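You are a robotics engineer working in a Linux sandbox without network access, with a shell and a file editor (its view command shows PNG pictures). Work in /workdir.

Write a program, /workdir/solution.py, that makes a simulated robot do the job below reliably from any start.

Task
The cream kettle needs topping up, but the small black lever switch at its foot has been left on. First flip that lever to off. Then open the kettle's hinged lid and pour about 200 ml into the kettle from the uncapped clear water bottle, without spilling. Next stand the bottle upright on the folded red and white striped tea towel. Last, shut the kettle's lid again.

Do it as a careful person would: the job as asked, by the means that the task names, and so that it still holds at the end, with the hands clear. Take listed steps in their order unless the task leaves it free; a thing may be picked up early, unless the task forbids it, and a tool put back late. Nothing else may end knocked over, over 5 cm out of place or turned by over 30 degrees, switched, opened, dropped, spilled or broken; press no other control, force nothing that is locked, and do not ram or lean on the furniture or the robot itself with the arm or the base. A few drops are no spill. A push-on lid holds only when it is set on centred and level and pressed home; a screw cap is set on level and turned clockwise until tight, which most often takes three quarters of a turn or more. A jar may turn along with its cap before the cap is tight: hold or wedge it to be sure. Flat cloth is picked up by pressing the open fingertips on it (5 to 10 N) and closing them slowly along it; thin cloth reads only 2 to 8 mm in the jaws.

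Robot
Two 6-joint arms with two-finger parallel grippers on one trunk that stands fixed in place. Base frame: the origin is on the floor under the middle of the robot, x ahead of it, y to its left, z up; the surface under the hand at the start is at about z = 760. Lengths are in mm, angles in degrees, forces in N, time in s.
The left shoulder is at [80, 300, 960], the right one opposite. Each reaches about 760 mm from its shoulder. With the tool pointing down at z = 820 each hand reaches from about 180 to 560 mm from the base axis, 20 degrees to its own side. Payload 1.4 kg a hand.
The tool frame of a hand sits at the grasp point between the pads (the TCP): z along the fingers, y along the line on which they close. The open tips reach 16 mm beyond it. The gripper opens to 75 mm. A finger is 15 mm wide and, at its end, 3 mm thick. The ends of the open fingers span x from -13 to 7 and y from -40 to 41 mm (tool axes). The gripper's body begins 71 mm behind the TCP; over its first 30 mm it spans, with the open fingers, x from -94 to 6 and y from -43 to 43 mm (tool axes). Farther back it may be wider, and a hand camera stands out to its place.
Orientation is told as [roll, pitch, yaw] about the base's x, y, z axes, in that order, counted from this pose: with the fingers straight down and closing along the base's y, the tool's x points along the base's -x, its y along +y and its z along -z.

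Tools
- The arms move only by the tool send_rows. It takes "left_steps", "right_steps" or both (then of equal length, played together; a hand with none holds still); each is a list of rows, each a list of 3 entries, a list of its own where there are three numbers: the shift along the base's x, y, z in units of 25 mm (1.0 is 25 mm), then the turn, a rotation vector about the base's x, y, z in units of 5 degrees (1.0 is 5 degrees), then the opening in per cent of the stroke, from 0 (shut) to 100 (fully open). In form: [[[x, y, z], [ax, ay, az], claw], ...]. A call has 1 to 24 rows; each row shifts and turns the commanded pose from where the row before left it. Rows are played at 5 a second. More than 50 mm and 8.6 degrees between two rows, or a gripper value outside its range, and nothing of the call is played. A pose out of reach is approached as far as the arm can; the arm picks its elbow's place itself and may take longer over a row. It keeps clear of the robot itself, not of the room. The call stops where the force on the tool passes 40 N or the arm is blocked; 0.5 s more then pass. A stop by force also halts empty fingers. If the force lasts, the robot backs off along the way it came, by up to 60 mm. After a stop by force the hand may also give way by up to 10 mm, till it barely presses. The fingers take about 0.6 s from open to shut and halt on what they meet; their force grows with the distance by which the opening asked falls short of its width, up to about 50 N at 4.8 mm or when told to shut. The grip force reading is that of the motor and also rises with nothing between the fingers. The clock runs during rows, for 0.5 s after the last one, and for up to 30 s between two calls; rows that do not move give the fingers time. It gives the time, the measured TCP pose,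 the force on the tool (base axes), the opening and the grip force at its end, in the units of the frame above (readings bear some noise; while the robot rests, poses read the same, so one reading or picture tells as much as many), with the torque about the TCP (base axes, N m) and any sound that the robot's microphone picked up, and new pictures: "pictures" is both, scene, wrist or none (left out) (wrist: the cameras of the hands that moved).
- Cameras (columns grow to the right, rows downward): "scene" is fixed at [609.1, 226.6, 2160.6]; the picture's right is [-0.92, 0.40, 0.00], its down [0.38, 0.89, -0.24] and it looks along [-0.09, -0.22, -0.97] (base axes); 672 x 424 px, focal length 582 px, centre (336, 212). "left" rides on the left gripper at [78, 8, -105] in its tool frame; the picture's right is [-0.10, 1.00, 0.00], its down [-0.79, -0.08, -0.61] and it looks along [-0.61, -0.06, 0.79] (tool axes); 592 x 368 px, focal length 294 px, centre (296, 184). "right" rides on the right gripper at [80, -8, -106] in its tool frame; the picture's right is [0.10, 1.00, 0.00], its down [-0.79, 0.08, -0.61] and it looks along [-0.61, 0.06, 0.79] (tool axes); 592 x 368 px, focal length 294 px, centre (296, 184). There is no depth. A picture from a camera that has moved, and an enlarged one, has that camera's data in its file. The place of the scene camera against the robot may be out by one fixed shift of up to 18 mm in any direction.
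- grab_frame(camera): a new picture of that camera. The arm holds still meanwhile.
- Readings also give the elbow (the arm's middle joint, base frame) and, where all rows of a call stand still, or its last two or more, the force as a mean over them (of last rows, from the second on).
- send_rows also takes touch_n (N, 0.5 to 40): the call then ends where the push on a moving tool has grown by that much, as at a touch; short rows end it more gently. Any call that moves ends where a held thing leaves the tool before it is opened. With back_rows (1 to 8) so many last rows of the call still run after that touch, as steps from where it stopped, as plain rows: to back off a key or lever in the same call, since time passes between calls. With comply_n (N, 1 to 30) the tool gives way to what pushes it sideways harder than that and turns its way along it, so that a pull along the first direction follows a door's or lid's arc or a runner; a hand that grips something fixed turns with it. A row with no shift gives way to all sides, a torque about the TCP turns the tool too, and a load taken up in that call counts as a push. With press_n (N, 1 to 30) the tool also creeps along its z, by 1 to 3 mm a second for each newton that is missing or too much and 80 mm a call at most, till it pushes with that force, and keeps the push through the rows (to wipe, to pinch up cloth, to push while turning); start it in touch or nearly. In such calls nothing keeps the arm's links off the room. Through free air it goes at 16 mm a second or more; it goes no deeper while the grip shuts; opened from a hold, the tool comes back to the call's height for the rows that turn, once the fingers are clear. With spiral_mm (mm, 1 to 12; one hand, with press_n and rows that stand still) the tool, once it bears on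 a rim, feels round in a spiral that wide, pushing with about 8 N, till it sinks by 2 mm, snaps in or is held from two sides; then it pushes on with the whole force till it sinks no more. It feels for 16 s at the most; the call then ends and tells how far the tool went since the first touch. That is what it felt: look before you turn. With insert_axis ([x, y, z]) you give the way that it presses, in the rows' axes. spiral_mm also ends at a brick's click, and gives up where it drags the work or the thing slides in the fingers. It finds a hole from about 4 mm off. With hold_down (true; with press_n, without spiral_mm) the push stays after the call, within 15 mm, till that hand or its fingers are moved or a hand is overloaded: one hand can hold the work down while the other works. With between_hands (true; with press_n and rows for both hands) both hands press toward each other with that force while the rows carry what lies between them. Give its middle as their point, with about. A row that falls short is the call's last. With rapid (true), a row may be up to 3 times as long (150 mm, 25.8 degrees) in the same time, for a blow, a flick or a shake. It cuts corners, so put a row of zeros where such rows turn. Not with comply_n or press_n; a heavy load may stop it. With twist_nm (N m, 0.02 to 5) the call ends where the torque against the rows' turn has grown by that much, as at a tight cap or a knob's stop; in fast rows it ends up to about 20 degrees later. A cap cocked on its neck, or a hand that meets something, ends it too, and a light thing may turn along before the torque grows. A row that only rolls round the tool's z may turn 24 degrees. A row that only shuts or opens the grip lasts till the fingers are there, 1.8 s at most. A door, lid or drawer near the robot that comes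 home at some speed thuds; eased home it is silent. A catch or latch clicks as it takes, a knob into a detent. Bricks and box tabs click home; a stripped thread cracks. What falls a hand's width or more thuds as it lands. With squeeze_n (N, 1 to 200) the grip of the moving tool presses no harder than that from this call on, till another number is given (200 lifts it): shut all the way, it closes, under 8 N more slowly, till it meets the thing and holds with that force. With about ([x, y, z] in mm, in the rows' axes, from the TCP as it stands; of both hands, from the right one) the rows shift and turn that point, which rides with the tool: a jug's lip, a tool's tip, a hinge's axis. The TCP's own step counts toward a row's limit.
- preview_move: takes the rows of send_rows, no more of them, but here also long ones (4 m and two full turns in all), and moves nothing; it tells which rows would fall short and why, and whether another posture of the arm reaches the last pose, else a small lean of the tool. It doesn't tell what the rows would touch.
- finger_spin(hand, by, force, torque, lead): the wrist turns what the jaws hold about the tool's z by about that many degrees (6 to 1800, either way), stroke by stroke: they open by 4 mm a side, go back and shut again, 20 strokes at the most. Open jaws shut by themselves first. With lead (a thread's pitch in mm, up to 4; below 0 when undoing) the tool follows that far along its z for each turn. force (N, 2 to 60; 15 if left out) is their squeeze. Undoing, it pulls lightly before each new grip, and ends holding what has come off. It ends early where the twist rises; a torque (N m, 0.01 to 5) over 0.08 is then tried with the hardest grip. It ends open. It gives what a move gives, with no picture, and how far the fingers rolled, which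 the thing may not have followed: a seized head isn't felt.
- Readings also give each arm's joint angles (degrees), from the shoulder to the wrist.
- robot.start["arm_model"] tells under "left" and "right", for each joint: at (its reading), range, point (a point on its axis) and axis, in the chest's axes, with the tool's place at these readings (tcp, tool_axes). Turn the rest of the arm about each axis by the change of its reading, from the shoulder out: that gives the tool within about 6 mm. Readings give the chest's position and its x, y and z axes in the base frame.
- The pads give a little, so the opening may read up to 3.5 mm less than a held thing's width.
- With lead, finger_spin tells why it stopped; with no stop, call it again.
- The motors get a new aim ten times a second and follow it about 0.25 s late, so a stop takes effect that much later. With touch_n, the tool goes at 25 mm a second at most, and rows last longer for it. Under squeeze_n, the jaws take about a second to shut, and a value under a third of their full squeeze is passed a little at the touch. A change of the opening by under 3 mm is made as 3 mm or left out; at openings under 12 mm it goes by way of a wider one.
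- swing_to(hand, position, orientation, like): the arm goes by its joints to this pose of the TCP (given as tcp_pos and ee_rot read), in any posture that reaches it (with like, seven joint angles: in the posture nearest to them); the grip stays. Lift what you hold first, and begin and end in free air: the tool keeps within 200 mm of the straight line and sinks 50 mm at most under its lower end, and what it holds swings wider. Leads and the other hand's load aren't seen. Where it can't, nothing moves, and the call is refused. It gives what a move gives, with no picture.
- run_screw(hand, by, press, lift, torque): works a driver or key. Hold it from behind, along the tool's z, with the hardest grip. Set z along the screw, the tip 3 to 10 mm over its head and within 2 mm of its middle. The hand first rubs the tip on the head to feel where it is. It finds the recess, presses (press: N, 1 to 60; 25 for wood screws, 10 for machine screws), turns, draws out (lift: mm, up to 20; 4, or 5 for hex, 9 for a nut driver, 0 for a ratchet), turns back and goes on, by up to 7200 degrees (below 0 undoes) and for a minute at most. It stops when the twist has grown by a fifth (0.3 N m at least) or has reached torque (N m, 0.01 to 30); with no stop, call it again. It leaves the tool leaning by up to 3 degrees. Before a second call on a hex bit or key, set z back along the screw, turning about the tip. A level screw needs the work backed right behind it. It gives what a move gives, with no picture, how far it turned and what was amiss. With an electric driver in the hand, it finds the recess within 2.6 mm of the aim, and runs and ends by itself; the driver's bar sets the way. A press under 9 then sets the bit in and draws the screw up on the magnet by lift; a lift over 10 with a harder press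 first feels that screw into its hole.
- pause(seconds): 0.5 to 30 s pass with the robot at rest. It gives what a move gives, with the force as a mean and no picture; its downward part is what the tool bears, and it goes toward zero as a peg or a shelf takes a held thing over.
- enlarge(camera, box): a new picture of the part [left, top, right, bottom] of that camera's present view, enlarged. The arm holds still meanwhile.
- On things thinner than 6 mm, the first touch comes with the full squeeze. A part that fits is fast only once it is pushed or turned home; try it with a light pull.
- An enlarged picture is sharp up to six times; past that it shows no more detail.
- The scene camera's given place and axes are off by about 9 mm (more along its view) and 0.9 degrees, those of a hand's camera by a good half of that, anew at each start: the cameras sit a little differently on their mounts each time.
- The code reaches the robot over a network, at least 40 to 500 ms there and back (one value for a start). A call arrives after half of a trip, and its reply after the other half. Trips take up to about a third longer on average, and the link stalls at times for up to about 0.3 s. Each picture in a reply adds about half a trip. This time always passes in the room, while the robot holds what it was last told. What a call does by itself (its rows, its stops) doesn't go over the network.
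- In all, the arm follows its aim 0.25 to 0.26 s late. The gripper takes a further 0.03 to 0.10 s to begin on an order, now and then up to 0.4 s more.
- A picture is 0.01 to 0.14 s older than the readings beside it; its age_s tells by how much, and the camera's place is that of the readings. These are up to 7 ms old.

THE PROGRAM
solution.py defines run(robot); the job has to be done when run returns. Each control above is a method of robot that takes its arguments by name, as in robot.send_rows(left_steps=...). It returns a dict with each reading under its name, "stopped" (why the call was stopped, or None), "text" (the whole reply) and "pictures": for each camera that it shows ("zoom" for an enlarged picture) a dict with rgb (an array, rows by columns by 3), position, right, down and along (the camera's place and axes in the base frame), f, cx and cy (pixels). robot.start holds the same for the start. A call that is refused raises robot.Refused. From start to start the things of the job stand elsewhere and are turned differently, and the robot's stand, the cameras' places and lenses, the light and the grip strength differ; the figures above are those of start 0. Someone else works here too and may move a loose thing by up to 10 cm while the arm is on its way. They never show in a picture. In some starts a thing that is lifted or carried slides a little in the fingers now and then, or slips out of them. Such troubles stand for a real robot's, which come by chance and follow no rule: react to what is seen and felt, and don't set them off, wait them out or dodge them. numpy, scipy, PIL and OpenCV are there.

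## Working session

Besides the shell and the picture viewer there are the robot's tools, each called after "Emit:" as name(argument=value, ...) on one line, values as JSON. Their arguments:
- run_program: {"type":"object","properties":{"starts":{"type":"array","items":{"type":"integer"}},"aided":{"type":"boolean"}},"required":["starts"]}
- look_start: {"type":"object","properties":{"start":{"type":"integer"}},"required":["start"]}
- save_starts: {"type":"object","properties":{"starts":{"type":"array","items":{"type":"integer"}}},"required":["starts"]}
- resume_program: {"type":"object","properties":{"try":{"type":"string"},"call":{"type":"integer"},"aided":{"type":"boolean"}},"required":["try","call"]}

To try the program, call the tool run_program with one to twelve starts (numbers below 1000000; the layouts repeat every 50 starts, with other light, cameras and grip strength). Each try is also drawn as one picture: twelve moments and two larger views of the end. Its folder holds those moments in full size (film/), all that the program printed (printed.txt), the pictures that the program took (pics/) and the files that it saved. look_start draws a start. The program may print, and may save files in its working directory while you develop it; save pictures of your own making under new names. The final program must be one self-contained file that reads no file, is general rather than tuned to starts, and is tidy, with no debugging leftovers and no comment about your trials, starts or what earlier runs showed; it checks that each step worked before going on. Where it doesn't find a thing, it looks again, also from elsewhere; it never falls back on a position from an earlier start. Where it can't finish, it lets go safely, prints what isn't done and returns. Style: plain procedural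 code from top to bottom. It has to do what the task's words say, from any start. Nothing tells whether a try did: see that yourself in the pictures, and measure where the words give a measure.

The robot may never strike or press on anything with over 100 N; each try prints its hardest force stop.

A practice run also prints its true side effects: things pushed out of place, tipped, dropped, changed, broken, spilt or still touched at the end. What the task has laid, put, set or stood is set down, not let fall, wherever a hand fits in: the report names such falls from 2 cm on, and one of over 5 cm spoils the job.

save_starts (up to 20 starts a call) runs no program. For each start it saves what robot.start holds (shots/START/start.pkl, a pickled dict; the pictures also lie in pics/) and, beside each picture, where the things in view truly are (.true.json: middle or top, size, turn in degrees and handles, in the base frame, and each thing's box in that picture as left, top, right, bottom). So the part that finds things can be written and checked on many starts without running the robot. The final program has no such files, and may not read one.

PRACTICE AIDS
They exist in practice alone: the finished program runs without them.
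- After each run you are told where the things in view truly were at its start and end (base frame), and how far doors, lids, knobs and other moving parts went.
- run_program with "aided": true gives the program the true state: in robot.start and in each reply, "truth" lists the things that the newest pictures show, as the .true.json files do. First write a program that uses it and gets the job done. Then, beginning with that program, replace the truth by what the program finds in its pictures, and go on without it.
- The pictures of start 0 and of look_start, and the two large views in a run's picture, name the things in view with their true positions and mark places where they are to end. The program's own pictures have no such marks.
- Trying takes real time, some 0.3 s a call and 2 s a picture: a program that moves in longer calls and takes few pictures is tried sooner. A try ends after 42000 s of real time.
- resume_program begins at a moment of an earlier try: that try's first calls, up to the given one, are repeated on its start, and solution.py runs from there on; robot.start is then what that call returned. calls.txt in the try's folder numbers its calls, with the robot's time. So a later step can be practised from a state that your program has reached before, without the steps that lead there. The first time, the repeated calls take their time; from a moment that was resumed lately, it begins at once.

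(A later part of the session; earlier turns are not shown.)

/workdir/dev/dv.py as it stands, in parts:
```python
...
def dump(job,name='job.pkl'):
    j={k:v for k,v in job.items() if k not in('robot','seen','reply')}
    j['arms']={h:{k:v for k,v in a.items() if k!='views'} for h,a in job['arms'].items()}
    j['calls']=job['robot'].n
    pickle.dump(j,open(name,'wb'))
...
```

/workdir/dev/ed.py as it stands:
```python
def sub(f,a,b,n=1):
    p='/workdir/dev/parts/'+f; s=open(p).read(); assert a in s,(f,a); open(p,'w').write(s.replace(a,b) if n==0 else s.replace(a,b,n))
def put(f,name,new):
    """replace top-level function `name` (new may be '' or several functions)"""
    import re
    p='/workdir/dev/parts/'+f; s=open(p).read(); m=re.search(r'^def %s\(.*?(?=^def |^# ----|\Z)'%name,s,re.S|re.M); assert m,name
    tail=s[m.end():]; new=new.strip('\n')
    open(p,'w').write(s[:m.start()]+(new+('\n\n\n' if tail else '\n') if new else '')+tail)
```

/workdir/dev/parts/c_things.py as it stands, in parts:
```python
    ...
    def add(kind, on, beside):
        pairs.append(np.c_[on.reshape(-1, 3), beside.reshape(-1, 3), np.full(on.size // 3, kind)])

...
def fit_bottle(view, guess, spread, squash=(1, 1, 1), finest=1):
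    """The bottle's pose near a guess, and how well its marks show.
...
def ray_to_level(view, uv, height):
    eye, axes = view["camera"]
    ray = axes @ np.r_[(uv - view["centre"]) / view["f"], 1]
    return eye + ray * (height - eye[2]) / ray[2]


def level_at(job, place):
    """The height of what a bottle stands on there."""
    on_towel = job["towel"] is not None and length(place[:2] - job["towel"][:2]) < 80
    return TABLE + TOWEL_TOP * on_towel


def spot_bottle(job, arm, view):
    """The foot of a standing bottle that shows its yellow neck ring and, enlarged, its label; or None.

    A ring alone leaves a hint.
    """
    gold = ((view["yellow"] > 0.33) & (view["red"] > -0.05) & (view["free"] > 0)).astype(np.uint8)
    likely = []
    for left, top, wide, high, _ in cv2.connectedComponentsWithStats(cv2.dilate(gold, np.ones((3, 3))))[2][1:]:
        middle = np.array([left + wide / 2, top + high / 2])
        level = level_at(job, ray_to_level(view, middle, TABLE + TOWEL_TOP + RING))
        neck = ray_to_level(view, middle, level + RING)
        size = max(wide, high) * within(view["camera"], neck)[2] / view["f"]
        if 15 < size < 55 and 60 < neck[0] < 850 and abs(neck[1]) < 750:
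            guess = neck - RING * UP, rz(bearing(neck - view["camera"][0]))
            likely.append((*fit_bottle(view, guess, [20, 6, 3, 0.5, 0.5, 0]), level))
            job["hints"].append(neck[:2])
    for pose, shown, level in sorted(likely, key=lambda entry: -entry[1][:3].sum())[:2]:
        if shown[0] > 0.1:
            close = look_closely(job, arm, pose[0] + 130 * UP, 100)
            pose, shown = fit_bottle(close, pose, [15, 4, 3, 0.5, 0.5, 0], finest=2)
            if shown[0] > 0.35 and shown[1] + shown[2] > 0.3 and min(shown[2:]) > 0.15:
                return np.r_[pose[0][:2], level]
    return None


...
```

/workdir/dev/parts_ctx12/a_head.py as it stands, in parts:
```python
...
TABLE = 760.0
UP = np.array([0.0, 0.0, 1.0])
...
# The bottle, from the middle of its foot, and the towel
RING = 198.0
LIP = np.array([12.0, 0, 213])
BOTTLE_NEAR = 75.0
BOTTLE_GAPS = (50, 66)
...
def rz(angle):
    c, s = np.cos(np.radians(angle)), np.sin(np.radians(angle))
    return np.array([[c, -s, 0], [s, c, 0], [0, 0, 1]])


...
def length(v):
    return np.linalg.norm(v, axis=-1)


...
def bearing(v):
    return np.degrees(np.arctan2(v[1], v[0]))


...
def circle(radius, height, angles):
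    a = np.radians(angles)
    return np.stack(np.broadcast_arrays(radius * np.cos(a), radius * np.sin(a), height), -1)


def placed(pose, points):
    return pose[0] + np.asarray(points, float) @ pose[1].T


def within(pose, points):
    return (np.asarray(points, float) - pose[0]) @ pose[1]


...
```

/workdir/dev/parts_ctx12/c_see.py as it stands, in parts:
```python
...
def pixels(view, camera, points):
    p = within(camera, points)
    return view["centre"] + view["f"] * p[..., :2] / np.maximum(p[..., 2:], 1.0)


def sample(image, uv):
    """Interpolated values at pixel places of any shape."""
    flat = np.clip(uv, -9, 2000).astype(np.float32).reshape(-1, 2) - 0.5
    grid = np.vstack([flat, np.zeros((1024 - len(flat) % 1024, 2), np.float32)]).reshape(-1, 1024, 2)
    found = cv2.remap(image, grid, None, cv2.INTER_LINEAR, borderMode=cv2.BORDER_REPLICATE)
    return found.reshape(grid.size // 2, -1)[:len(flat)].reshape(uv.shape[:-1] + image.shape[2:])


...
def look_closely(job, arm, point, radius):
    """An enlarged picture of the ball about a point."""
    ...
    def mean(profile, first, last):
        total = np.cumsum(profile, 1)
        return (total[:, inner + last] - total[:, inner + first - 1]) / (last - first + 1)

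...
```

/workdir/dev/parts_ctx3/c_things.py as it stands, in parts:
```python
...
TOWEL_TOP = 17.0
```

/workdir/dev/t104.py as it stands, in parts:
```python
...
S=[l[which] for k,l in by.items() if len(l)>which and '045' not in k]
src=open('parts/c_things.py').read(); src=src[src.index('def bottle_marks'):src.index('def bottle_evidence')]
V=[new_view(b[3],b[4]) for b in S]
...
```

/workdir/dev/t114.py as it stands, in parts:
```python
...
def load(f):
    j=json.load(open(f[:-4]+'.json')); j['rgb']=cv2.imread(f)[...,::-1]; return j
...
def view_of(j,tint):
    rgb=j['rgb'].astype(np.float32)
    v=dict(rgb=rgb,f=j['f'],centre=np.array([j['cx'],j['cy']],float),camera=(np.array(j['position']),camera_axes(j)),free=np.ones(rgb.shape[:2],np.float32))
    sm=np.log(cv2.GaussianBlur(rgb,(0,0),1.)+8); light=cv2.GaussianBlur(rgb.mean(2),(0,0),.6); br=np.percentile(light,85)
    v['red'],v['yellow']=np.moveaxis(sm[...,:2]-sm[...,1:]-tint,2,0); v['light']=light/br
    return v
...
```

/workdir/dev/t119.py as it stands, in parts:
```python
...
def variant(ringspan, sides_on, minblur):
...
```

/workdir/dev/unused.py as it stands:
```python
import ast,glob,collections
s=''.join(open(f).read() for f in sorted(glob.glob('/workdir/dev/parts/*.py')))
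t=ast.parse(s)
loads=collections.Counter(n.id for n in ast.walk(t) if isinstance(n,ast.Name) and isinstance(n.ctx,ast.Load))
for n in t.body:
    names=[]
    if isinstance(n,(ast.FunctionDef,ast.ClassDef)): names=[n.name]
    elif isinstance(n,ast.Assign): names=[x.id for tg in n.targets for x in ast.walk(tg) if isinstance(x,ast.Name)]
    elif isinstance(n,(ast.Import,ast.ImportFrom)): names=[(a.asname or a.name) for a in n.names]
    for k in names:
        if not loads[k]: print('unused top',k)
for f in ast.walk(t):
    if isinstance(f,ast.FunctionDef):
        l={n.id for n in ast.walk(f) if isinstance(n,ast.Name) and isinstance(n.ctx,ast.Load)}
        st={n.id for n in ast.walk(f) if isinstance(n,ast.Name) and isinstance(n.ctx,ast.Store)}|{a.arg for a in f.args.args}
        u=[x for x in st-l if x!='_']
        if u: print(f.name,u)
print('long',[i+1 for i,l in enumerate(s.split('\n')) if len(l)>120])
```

```bash
cd /workdir/dev; export OMP_NUM_THREADS=1; cat > t130.py <<'EOF'
from t118 import *
W=pickle.load(open('wide.pkl','rb'))
def wview(w):
    v=view_of(dict(rgb=w['rgb'],f=w['f'],cx=w['centre'][0],cy=w['centre'][1],position=[0,0,0],right=[1,0,0],down=[0,1,0],along=[0,0,1]),w['tint'])
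    v['camera']=w['camera']; v['free']=w['free'].astype(np.float32); return v
def white(v,p):
    a=bearing(within(p,v['camera'][0])); A,Z=np.meshgrid(a+np.linspace(-60,60,13),np.linspace(70,106,9))
    uv=pixels(v,v['camera'],placed(p,circle(32,Z,A)))
    y,r,l=(sample(v[k],uv) for k in('yellow','red','light'))
    return np.mean((abs(y)<.2)&(abs(r)<.2)&(l>.45))
def cands(view,gold):
    likely=[]
    for left, top, wide, high, _ in cv2.connectedComponentsWithStats(cv2.dilate(gold.astype(np.uint8), np.ones((3, 3))))[2][1:]:
        middle = np.array([left + wide / 2, top + high / 2])
        neck = ray_to_level(view, middle, TABLE + RING)
        size = max(wide, high) * within(view["camera"], neck)[2] / view["f"]
        if 15 < size < 55 and 60 < neck[0] < 850 and abs(neck[1]) < 750:
            guess = neck - RING * UP, rz(bearing(neck - view["camera"][0]))
            likely.append(dv.fit_bottle(view, guess, [20, 6, 3, 0.5, 0.5, 0]))
    return likely
if __name__=='__main__':
  for w in W[int(sys.argv[1])::2]:
    v=wview(w); foot=w['foot']; gold=(v["yellow"] > 0.33) & (v["red"] > -0.05) & (v["free"] > 0)
    L=sorted(cands(v,gold),key=lambda e:-e[1][:3].sum()); hit=[i for i,e in enumerate(L) if length((e[0][0]-foot)[:2])<45]
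    p,sh=dv.fit_bottle(v,(foot,rz(bearing(foot-v['camera'][0]))),[12,8,6,.5,.5,0])
    u=pixels(v,v['camera'],placed(p,RING*UP)).astype(int); ym=v['yellow'][max(u[1]-10,0):u[1]+10,max(u[0]-10,0):u[0]+10].max()
    u=pixels(v,v['camera'],placed(p,[-32,0,64])).astype(int); bm=v['yellow'][max(u[1]-10,0):u[1]+10,max(u[0]-10,0):u[0]+10].min()
    if not hit or hit[0]>0 or length(foot-v['camera'][0])>680: print(w['run'],w['n'],'d',round(length(foot-v['camera'][0])),'hit',hit,'of',len(L),sh,'ring',round(ym,2),'blue',round(bm,2),'white',round(white(v,p),2),[round(float(white(v,e[0])),1) for e in L])
EOF
python3 t130.py 0 > o0.txt & python3 t130.py 1 > o1.txt; wait; sort o0.txt o1.txt
```

```text
036_start29 40 d 507 hit [] of 2 [0.11 0.18 0.08 0.68] ring 0.4 blue -0.14 white 0.97 [1.0, 0.8]
036_start29 43 d 448 hit [1] of 2 [0.18 0.18 0.09 0.63] ring 0.47 blue -0.14 white 0.97 [1.0, 1.0]
036_start30 90 d 427 hit [1] of 2 [0.44 0.1  0.09 0.69] ring 0.66 blue -0.35 white 0.95 [0.4, 0.9]
037_start33 35 d 590 hit [] of 4 [0.09 0.1  0.06 0.87] ring 0.41 blue -0.38 white 0.97 [0.7, 0.7, 0.9, 1.0]
037_start33 38 d 539 hit [1] of 3 [0.07 0.12 0.12 0.91] ring 0.35 blue -0.42 white 0.97 [1.0, 1.0, 1.0]
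037_start33 41 d 478 hit [1] of 2 [0.12 0.12 0.07 0.99] ring 0.4 blue -0.26 white 0.97 [1.0, 1.0]
037_start33 86 d 472 hit [1] of 3 [0.18 0.14 0.07 0.66] ring 0.45 blue -0.38 white 0.95 [1.0, 1.0, 0.9]
037_start79 40 d 508 hit [1] of 3 [0.2  0.22 0.1  0.71] ring 0.5 blue -0.15 white 0.97 [1.0, 1.0, 0.9]
037_start90 38 d 470 hit [] of 1 [0.34 0.31 0.17 0.79] ring 0.68 blue -0.26 white 0.94 [0.9]
043_start25 101 d 473 hit [1] of 2 [0.18 0.15 0.08 0.61] ring 0.5 blue -0.22 white 0.93 [1.0, 0.9]
043_start25 36 d 533 hit [1] of 2 [0.09 0.13 0.07 0.71] ring 0.4 blue -0.45 white 0.94 [1.0, 0.9]
043_start25 39 d 591 hit [] of 4 [0.02 0.07 0.04 0.77] ring 0.32 blue -0.42 white 0.94 [0.2, 1.0, 0.3, 0.5]
043_start39 50 d 403 hit [1] of 3 [ 0.32  0.04 -0.    0.52] ring 0.17 blue -0.23 white 0.96 [0.4, 0.9, 1.0]
043_start39 71 d 502 hit [1] of 2 [0.18 0.   0.01 0.8 ] ring 0.19 blue -0.02 white 1.0 [0.4, 1.0]
043_start48 37 d 557 hit [] of 1 [0.03 0.1  0.04 0.5 ] ring 0.36 blue -0.29 white 0.94 [0.0]
043_start48 41 d 511 hit [1] of 3 [0.17 0.18 0.04 0.51] ring 0.5 blue -0.37 white 0.88 [0.6, 0.9, 0.4]
043_start48 45 d 494 hit [1] of 3 [0.16 0.15 0.   0.44] ring 0.51 blue -0.43 white 0.91 [0.7, 1.0, 0.4]
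043_start48 49 d 438 hit [1] of 2 [0.19 0.17 0.07 0.5 ] ring 0.49 blue -0.17 white 0.93 [1.0, 0.9]
043_start53 41 d 773 hit [2] of 5 [0.22 0.32 0.01 0.82] ring 0.55 blue -0.62 white 0.84 [1.0, 1.0, 0.8, 0.8, 0.0]
043_start53 45 d 726 hit [0] of 5 [0.3  0.36 0.07 0.79] ring 0.59 blue -0.63 white 0.85 [0.8, 0.9, 0.9, 1.0, 0.0]
043_start82 43 d 440 hit [1] of 2 [ 0.44  0.1  -0.02  0.93] ring 0.61 blue -0.31 white 0.93 [0.8, 0.9]
043_start82 50 d 420 hit [1, 2] of 3 [0.44 0.04 0.05 0.32] ring 0.51 blue -0.14 white 0.99 [0.8, 1.0, 1.0]
044_start67 40 d 393 hit [] of 2 [0.04 0.   0.   0.87] ring 0.05 blue -0.07 white 1.0 [1.0, 0.4]
044_start83 36 d 539 hit [] of 2 [0.13 0.13 0.12 0.9 ] ring 0.42 blue -0.39 white 0.97 [1.0, 0.9]
044_start83 39 d 478 hit [1] of 2 [0.25 0.12 0.06 0.99] ring 0.5 blue -0.32 white 0.96 [1.0, 1.0]
044_start83 87 d 473 hit [1] of 4 [0.2  0.13 0.07 0.8 ] ring 0.45 blue -0.38 white 0.95 [1.0, 0.9, 0.2, 0.7]
044_start86 101 d 600 hit [] of 1 [0.13 0.25 0.03 0.73] ring 0.46 blue -0.44 white 0.86 [1.0]
044_start86 46 d 551 hit [1] of 3 [0.28 0.17 0.02 0.54] ring 0.5 blue -0.53 white 0.91 [0.6, 0.9, 0.5]
044_start86 82 d 397 hit [2] of 3 [0.2  0.   0.   0.67] ring -0.01 blue -0.07 white 1.0 [1.0, 0.0, 1.0]
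044_start94 45 d 485 hit [1] of 3 [0.32 0.04 0.09 0.9 ] ring 0.55 blue -0.42 white 0.97 [0.9, 1.0, 0.6]
044_start94 53 d 442 hit [1] of 2 [ 0.38  0.01 -0.02  0.87] ring 0.66 blue -0.36 white 0.97 [0.7, 1.0]
044_start94 57 d 401 hit [] of 0 [0.   0.01 0.01 0.44] ring 0.35 blue -0.12 white 1.0 []
044_start95 52 d 539 hit [] of 0 [0.01 0.29 0.05 0.62] ring 0.33 blue -0.48 white 0.85 []
044_start95 55 d 432 hit [1] of 2 [0.29 0.17 0.03 0.71] ring 0.59 blue -0.49 white 0.88 [1.0, 0.9]
048_start103 105 d 668 hit [] of 1 [0.18 0.35 0.   0.98] ring 0.49 blue -0.59 white 0.89 [0.9]
048_start103 118 d 741 hit [] of 3 [0.02 0.33 0.04 0.76] ring 0.35 blue -0.64 white 0.86 [1.0, 1.0, 0.9]
048_start103 122 d 678 hit [2] of 5 [0.13 0.31 0.04 0.85] ring 0.49 blue -0.62 white 0.85 [0.9, 0.9, 0.9, 0.7, 0.0]
048_start103 189 d 723 hit [2] of 6 [0.22 0.33 0.04 0.83] ring 0.51 blue -0.61 white 0.85 [0.5, 0.5, 0.8, 0.9, 0.7, 1.0]
048_start103 224 d 687 hit [0, 1] of 5 [0.33 0.48 0.07 0.88] ring 0.58 blue -0.62 white 0.84 [0.8, 0.8, 0.4, 0.4, 0.5]
048_start103 39 d 772 hit [] of 3 [0.05 0.3  0.02 0.76] ring 0.41 blue -0.62 white 0.89 [1.0, 1.0, 0.8]
048_start103 43 d 725 hit [] of 4 [0.11 0.32 0.02 0.8 ] ring 0.43 blue -0.62 white 0.88 [0.9, 0.9, 1.0, 0.0]
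048_start103 65 d 848 hit [] of 2 [ 0.02  0.42 -0.01  1.  ] ring 0.46 blue -0.58 white 0.89 [0.7, 0.7]
048_start103 69 d 884 hit [] of 4 [0.07 0.28 0.03 0.82] ring 0.38 blue -0.62 white 0.88 [0.8, 0.8, 0.7, 0.2]
048_start103 80 d 945 hit [] of 3 [0.06 0.3  0.03 0.86] ring 0.39 blue -0.61 white 0.89 [0.1, 0.4, 0.1]
048_start117 41 d 394 hit [] of 2 [ 0.01  0.01 -0.    0.97] ring 0.09 blue -0.06 white 1.0 [1.0, 0.4]
048_start132 43 d 441 hit [1] of 2 [ 0.35  0.09 -0.01  0.93] ring 0.57 blue -0.3 white 0.94 [0.8, 0.9]
048_start132 46 d 422 hit [1] of 2 [0.32 0.01 0.01 0.33] ring 0.42 blue -0.25 white 0.99 [0.8, 1.0]
057_start18003 127 d 739 hit [] of 3 [0.   0.28 0.02 0.73] ring 0.28 blue -0.62 white 0.88 [1.0, 1.0, 0.9]
057_start18003 166 d 687 hit [] of 3 [0.17 0.5  0.03 0.89] ring 0.45 blue -0.61 white 0.84 [0.4, 0.4, 0.5]
057_start18003 224 d 679 hit [] of 3 [0.06 0.32 0.05 0.84] ring 0.46 blue -0.64 white 0.88 [1.0, 1.0, 1.0]
057_start18003 228 d 721 hit [] of 5 [0.1  0.31 0.03 0.82] ring 0.43 blue -0.6 white 0.87 [0.5, 0.5, 0.9, 0.7, 1.0]
057_start18003 242 d 723 hit [] of 0 [0.01 0.27 0.02 0.71] ring 0.3 blue -0.57 white 0.9 []
057_start18003 42 d 772 hit [] of 3 [0.02 0.28 0.02 0.77] ring 0.34 blue -0.6 white 0.9 [1.0, 1.0, 0.8]
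057_start18003 46 d 726 hit [] of 3 [0.04 0.3  0.03 0.78] ring 0.42 blue -0.63 white 0.89 [1.0, 1.0, 1.0]
057_start18003 69 d 849 hit [] of 2 [0.   0.41 0.   1.  ] ring 0.4 blue -0.59 white 0.93 [0.7, 0.7]
057_start18003 73 d 883 hit [] of 4 [0.01 0.27 0.03 0.76] ring 0.31 blue -0.61 white 0.9 [0.6, 0.8, 0.7, 0.2]
057_start18003 84 d 944 hit [] of 2 [0.01 0.25 0.03 0.75] ring 0.31 blue -0.58 white 0.9 [0.2, 0.1]
057_start19003 112 d 668 hit [] of 1 [ 0.05  0.31 -0.    1.  ] ring 0.43 blue -0.54 white 0.91 [1.0]
057_start19003 159 d 689 hit [0] of 4 [0.18 0.43 0.05 0.91] ring 0.6 blue -0.62 white 0.84 [0.8, 0.3, 0.4, 0.5]
057_start19003 248 d 680 hit [] of 2 [0.04 0.3  0.05 0.81] ring 0.42 blue -0.64 white 0.88 [0.8, 0.8]
057_start19003 40 d 772 hit [] of 4 [0.02 0.28 0.02 0.83] ring 0.36 blue -0.6 white 0.91 [1.0, 1.0, 0.8, 0.0]
057_start19003 44 d 726 hit [] of 3 [0.05 0.3  0.03 0.84] ring 0.4 blue -0.61 white 0.89 [1.0, 1.0, 1.0]
057_start19003 67 d 850 hit [] of 2 [0.02 0.41 0.   1.  ] ring 0.43 blue -0.59 white 0.91 [0.7, 0.7]
057_start19003 71 d 883 hit [] of 4 [0.04 0.28 0.02 0.8 ] ring 0.38 blue -0.62 white 0.9 [0.5, 0.8, 0.7, 0.2]
057_start19003 82 d 944 hit [] of 4 [0.01 0.26 0.03 0.83] ring 0.31 blue -0.6 white 0.89 [0.3, 0.1, 0.4, 0.1]
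```

```bash
cd /workdir/dev; export OMP_NUM_THREADS=1; cat > t131.py <<'EOF'
from t130 import *
from t119 import variant
dv.bottle_marks=variant(55,1,0)
def cands2(view):
    gold=(view["yellow"] > 0.33) & (view["red"] > -0.05); blue=view["yellow"]<-0.25; likely=[]
    for kind,(mask,height,radius,front) in enumerate(((gold,RING,16,0),(blue,64,32,22))):
      mask=cv2.dilate((mask&(view['free']>0)).astype(np.uint8), np.ones((3, 3)))
      for left, top, wide, high, _ in cv2.connectedComponentsWithStats(mask)[2][1:]:
        middle = np.array([left + wide / 2, top + high / 2])
        neck = ray_to_level(view, middle, TABLE + height)
        size = max(wide, high) * within(view["camera"], neck)[2] / view["f"]
        if 0.95*radius < size < 2*radius+23 and 60 < neck[0] < 850 and abs(neck[1]) < 750:
            b=bearing(neck - view["camera"][0])
            likely.append((*dv.fit_bottle(view, (neck+circle(front,-height,b), rz(b)), [20, 6, 3, 0.5, 0.5, 0]),kind))
    return likely
out=[]
for w in W[int(sys.argv[1])::2]:
    v=wview(w); t=time.time(); L=cands2(v); out.append((w['run'],w['n'],w['foot'],v['camera'][0],[(e[0][0],e[1],e[2],white(v,e[0])) for e in L],time.time()-t))
pickle.dump(out,open(f'vh{sys.argv[1]}.pkl','wb'))
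EOF
time (python3 t131.py 0 & python3 t131.py 1; wait); cat > t132.py <<'EOF'
import pickle,numpy as np
np.set_printoptions(precision=2,suppress=True,linewidth=200)
O=pickle.load(open('vh0.pkl','rb'))+pickle.load(open('vh1.pkl','rb'))
print(len(O),'cands',np.percentile([len(o[4]) for o in O],[50,90,100]),'time',np.percentile([o[5] for o in O],[50,90,100]))
def ev(name,score,gate,kinds=(0,1),dedup=30):
    R=[];Z=[]
    for run,n,foot,eye,L,_ in O:
        L=sorted([e for e in L if e[2] in kinds and gate(e)],key=lambda e:-score(e)); K=[]
        for e in L:
            if all(np.linalg.norm(e[0]-k[0])>dedup for k in K): K.append(e)
        hit=[i for i,e in enumerate(K) if np.linalg.norm((e[0]-foot)[:2])<40]; R.append((hit[0] if hit else 9,foot[1]>500))
    R=np.array(R); print(name,*[(np.bincount(np.minimum(R[R[:,1]==k,0],4),minlength=5)) for k in(0,1)])
ev('old',lambda e:e[1][:3].sum(),lambda e:e[1][0]>.1,(0,),0)
ev('both',lambda e:e[1][:3].sum(),lambda e:e[1][:2].sum()>.1)
for cap in(.1,.2,.3):
  for w3 in(.25,.5):
    ev(f'cap{cap} {w3}',lambda e:np.minimum(e[1],[cap,cap,cap,1])@[1,1,1,w3],lambda e:e[1][:2].sum()>.1)
    ev(f'cap{cap} {w3} white',lambda e:np.minimum(e[1],[cap,cap,cap,1])@[1,1,1,w3],lambda e:e[1][:2].sum()>.1 and e[3]>.5)
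EOF
python3 t132.py
```

```text
169 cands [3. 5. 7.] time [0.46 0.82 1.08]
old [102  17   0   0  12] [10  0  4  0 24]
both [104  17   1   0   9] [11 16  5  6  0]
cap0.1 0.25 [118   4   0   0   9] [36  2  0  0  0]
cap0.1 0.25 white [120   2   0   0   9] [38  0  0  0  0]
cap0.1 0.5 [117   4   1   0   9] [35  3  0  0  0]
cap0.1 0.5 white [121   1   0   0   9] [38  0  0  0  0]
cap0.2 0.25 [119   3   0   0   9] [33  5  0  0  0]
cap0.2 0.25 white [120   2   0   0   9] [38  0  0  0  0]
cap0.2 0.5 [118   4   0   0   9] [35  3  0  0  0]
cap0.2 0.5 white [121   1   0   0   9] [38  0  0  0  0]
cap0.3 0.25 [120   2   0   0   9] [36  2  0  0  0]
cap0.3 0.25 white [120   2   0   0   9] [38  0  0  0  0]
cap0.3 0.5 [118   3   1   0   9] [35  3  0  0  0]
cap0.3 0.5 white [121   1   0   0   9] [38  0  0  0  0]
real	0m43.024s
user	1m12.232s
sys	0m11.594s
```

```bash
cd /workdir/dev; export OMP_NUM_THREADS=1; sed -i 's/^dv.bottle_marks=.*//' t131.py; (python3 t131.py 0 & python3 t131.py 1; wait); python3 t132.py; cat > t128.py <<'EOF'
import pickle,numpy as np
np.set_printoptions(precision=2,suppress=True,linewidth=200)
O=pickle.load(open('vg0.pkl','rb'))+pickle.load(open('vg1.pkl','rb'))
def feat(o):
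    y,r,l=o[4] if o[4].size else np.zeros((3,1)); return np.r_[o[3],[np.mean((np.hypot(y,r)<a)&(l>b)) for a,b in((.2,.45),(.15,.4),(.12,.4),(.15,.3))]]
def margin(s): return min(s[0]/.45,(s[1]+s[2])/.25,s[3]/.25,s[5]/.45)
T=np.array([feat(o) for o in O if o[1]=='true']); print(len(T),len(O)-len(T))
for q in(0,1,2,5,50): print(q,np.percentile(T,q,axis=0))
print('false near')
for o in O:
    if o[1]=='false' and (margin(feat(o))>.65 or '243_' in o[0]): print(o[0],o[2][0].round(),feat(o),round(margin(feat(o)),2))
print('true weak')
for o in O:
    f=feat(o)
    if o[1]=='true' and margin(f)<1.25: print(o[0],f)
EOF
python3 t128.py
```

```text
169 cands [3. 5. 7.] time [0.5  0.88 1.26]
old [96 20  1  0 14] [11  0  3  0 24]
both [98 22  2  0  9] [14 15  9  0  0]
cap0.1 0.25 [117   5   0   0   9] [35  3  0  0  0]
cap0.1 0.25 white [119   3   0   0   9] [38  0  0  0  0]
cap0.1 0.5 [116   5   1   0   9] [35  3  0  0  0]
cap0.1 0.5 white [120   2   0   0   9] [38  0  0  0  0]
cap0.2 0.25 [118   4   0   0   9] [32  6  0  0  0]
cap0.2 0.25 white [119   3   0   0   9] [38  0  0  0  0]
cap0.2 0.5 [116   6   0   0   9] [35  3  0  0  0]
cap0.2 0.5 white [120   2   0   0   9] [38  0  0  0  0]
cap0.3 0.25 [117   5   0   0   9] [35  3  0  0  0]
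cap0.3 0.25 white [119   3   0   0   9] [38  0  0  0  0]
cap0.3 0.5 [117   4   1   0   9] [35  3  0  0  0]
cap0.3 0.5 white [120   2   0   0   9] [38  0  0  0  0]
173 769
0 [ 0.65 -0.11  0.08  0.33  0.58  0.57  0.53  0.57]
1 [0.7  0.   0.12 0.35 0.66 0.62 0.59 0.62]
2 [0.73 0.08 0.19 0.37 0.66 0.63 0.6  0.64]
5 [0.74 0.09 0.23 0.47 0.67 0.66 0.63 0.66]
50 [0.88 0.34 0.43 0.67 0.9  0.91 0.91 0.93]
false near
048_start103/pics/195_zoom.png [453. -52. 756.] [0.97 0.13 0.06 0.28 0.61 0.59 0.59 0.61] 0.77
055_start16044/pics/057_zoom.png [377. 168. 737.] [0.97 0.15 0.06 0.21 0.97 0.95 0.91 0.95] 0.82
055_start18003/pics/158_zoom.png [181. 469. 767.] [0.69 0.01 0.28 0.29 0.76 0.68 0.64 0.68] 1.15
059_start25003/pics/086_zoom.png [432. -59. 758.] [0.77 0.09 0.08 0.25 0.68 0.68 0.68 0.71] 0.66
059_start25003/pics/086_zoom.png [436. -80. 754.] [0.96 0.06 0.11 0.26 0.62 0.63 0.63 0.66] 0.69
059_start25003/pics/161_zoom.png [461. -55. 754.] [0.89 0.12 0.09 0.33 0.59 0.6  0.6  0.6 ] 0.81
059_start25003/pics/161_zoom.png [461. -55. 754.] [0.88 0.12 0.07 0.32 0.6  0.61 0.6  0.61] 0.78
059_start25003/pics/243_zoom.png [488. -55. 751.] [0.71 0.07 0.04 0.3  0.5  0.51 0.48 0.52] 0.46
059_start25003/pics/243_zoom.png [ 480. -101.  754.] [0.89 0.07 0.19 0.79 0.31 0.27 0.26 0.28] 0.61
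059_start25003/pics/243_zoom.png [484. -95. 757.] [0.6  0.06 0.42 0.67 0.32 0.32 0.28 0.34] 0.7
050_start210/pics/120_zoom.png [370. 154. 754.] [1.   0.   0.26 0.54 0.91 0.94 0.91 0.95] 1.07
055_start18003/pics/110_zoom.png [ 483. -126.  764.] [0.36 0.02 0.19 0.18 0.71 0.72 0.71 0.72] 0.7
055_start18003/pics/110_zoom.png [ 495. -134.  753.] [0.53 0.1  0.06 0.62 0.69 0.7  0.7  0.72] 0.67
059_start25003/pics/296_zoom.png [452. -60. 756.] [0.91 0.13 0.04 0.26 0.64 0.61 0.6  0.62] 0.67
059_start25003/pics/296_zoom.png [452. -61. 757.] [0.9  0.13 0.05 0.18 0.6  0.61 0.6  0.61] 0.72
059_start25003/pics/305_zoom.png [426. -64. 762.] [0.72 0.11 0.06 0.36 0.68 0.7  0.69 0.71] 0.66
059_start25003/pics/305_zoom.png [440. -83. 752.] [0.98 0.04 0.12 0.18 0.61 0.62 0.61 0.64] 0.67
true weak
058_start20003/pics/130_zoom.png [0.76 0.2  0.09 0.67 0.79 0.77 0.72 0.78]
058_start21017/pics/373_zoom.png [0.92 0.09 0.18 0.66 0.78 0.73 0.7  0.73]
059_start25003/pics/443_zoom.png [0.71 0.19 0.08 0.68 0.83 0.79 0.74 0.79]
058_start21017/pics/259_zoom.png [0.93 0.08 0.19 0.64 0.76 0.74 0.69 0.74]
043_start48/pics/054_zoom.png [0.91 0.08 0.21 0.57 0.67 0.68 0.66 0.68]
058_start21017/pics/344_zoom.png [0.94 0.08 0.2  0.65 0.77 0.76 0.68 0.76]
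```

```bash
cd /workdir/dev; export OMP_NUM_THREADS=1; cat > e1.py <<'EOF'
from ed import *
put('c_things.py','spot_bottle','''def label_is_white(view, pose):
    facing = bearing(within(pose, view["camera"][0])) + np.linspace(-60, 60, 13)
    uv = pixels(view, view["camera"], placed(pose, circle(32, np.linspace(70, 106, 9)[:, None], facing)))
    yellow, red, light = (sample(view[key], uv) for key in ("yellow", "red", "light"))
    return np.mean((np.hypot(yellow, red) < 0.15) & (light > 0.4)) > 0.45


def likely_bottles(job, view):
    """Poses of a standing bottle that suit a yellow neck ring or a blue stripe in the picture, the best first."""
    gold, blue = (view["yellow"] > 0.33) & (view["red"] > -0.05), view["yellow"] < -0.25
    found = []
    for colour, height, radius, forward_by in ((gold, RING, 16, 0), (blue, 64, 32, 22)):
        patches = cv2.dilate((colour & (view["free"] > 0)).astype(np.uint8), np.ones((3, 3)))
        for left, top, wide, high, _ in cv2.connectedComponentsWithStats(patches)[2][1:]:
            middle = np.array([left + wide / 2, top + high / 2])
            level = level_at(job, ray_to_level(view, middle, TABLE + TOWEL_TOP + height))
            point = ray_to_level(view, middle, level + height)
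            size = max(wide, high) * within(view["camera"], point)[2] / view["f"]
            if radius - 1 < size < 2 * radius + 23 and 60 < point[0] < 850 and abs(point[1]) < 750:
                away = bearing(point - view["camera"][0])
                guess = point + circle(forward_by, -height, away), rz(away)
                pose, shown = fit_bottle(view, guess, [20, 6, 3, 0.5, 0.5, 0])
                if shown[0] + shown[1] > 0.1 and label_is_white(view, pose):
                    found.append((np.minimum(shown[:3], 0.2).sum() + shown[3] / 2, pose))
    poses = [pose for _, pose in sorted(found, key=lambda entry: -entry[0])]
    return [pose for rank, pose in enumerate(poses) if all(length(pose[0] - other[0]) > 15 for other in poses[:rank])]


def spot_bottle(job, arm, view):
    """The foot of a standing bottle that, enlarged, shows its neck ring and its label; or None.

    What only might be the bottle leaves a hint.
    """
    likely = likely_bottles(job, view)
    job["hints"] += [pose[0][:2] for pose in likely]
    for guess in likely[:2]:
        close = look_closely(job, arm, guess[0] + 130 * UP, 100)
        pose, shown = fit_bottle(close, guess, [15, 4, 3, 0.5, 0.5, 0], finest=2)
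        ring, lower, upper, sides = shown
        if ring > 0.45 and lower + upper > 0.3 and upper > 0.15 and sides > 0.25 and label_is_white(close, pose):
            return np.r_[pose[0][:2], level_at(job, pose[0])]
    return None
''')
EOF
python3 e1.py; python3 unused.py; grep -n "level_at" parts/*.py; grep -n "64" parts/c_things.py
```

```text
spot_towel ['arm']
long []
parts/c_things.py:75:def level_at(job, place):
parts/c_things.py:96:            level = level_at(job, ray_to_level(view, middle, TABLE + TOWEL_TOP + height))
parts/c_things.py:121:            return np.r_[pose[0][:2], level_at(job, pose[0])]
parts/g_carry.py:135:        job["bottle"] = np.r_[foot[:2], level_at(job, foot)]
18:    add(1, circle(32 - blur, 64, np.repeat(sides, 3)), circle(32 + blur, 64, np.repeat(sides, 3)))
92:    for colour, height, radius, forward_by in ((gold, RING, 16, 0), (blue, 64, 32, 22)):
```

```bash
cd /workdir/dev; export OMP_NUM_THREADS=1; cat > e1.py <<'EOF'
from ed import *
sub('a_head.py','RING = 198.0\n','RING = 198.0\nSTRIPE = 64.0\n')
sub('c_things.py','add(1, circle(32 - blur, 64, np.repeat(sides, 3)), circle(32 + blur, 64, np.repeat(sides, 3)))','add(1, circle(32 - blur, STRIPE, np.repeat(sides, 3)), circle(32 + blur, STRIPE, np.repeat(sides, 3)))')
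sub('c_things.py','(blue, 64, 32, 22)','(blue, STRIPE, 32, 22)')
sub('c_things.py','radius, forward_by in','radius, to_axis in')
sub('c_things.py','circle(forward_by,','circle(to_axis,')
EOF
python3 e1.py; cat > t133.py <<'EOF'
from t130 import *
R=[]
for w in W:
    v=wview(w); L=dv.likely_bottles(dict(towel=None),v); hit=[i for i,p in enumerate(L) if length((p[0]-w['foot'])[:2])<40]; R.append((hit[0] if hit else 4,w['foot'][1]>500))
R=np.array(R); print(*[np.bincount(np.minimum(R[R[:,1]==k,0],4),minlength=5) for k in(0,1)])
EOF
python3 t133.py; python3 unused.py; python3 build.py final; cp ../solution.py final_v4.py
```

```text
[120   2   0   0   9] [38  0  0  0  0]
spot_towel ['arm']
long []
1821 lines
```

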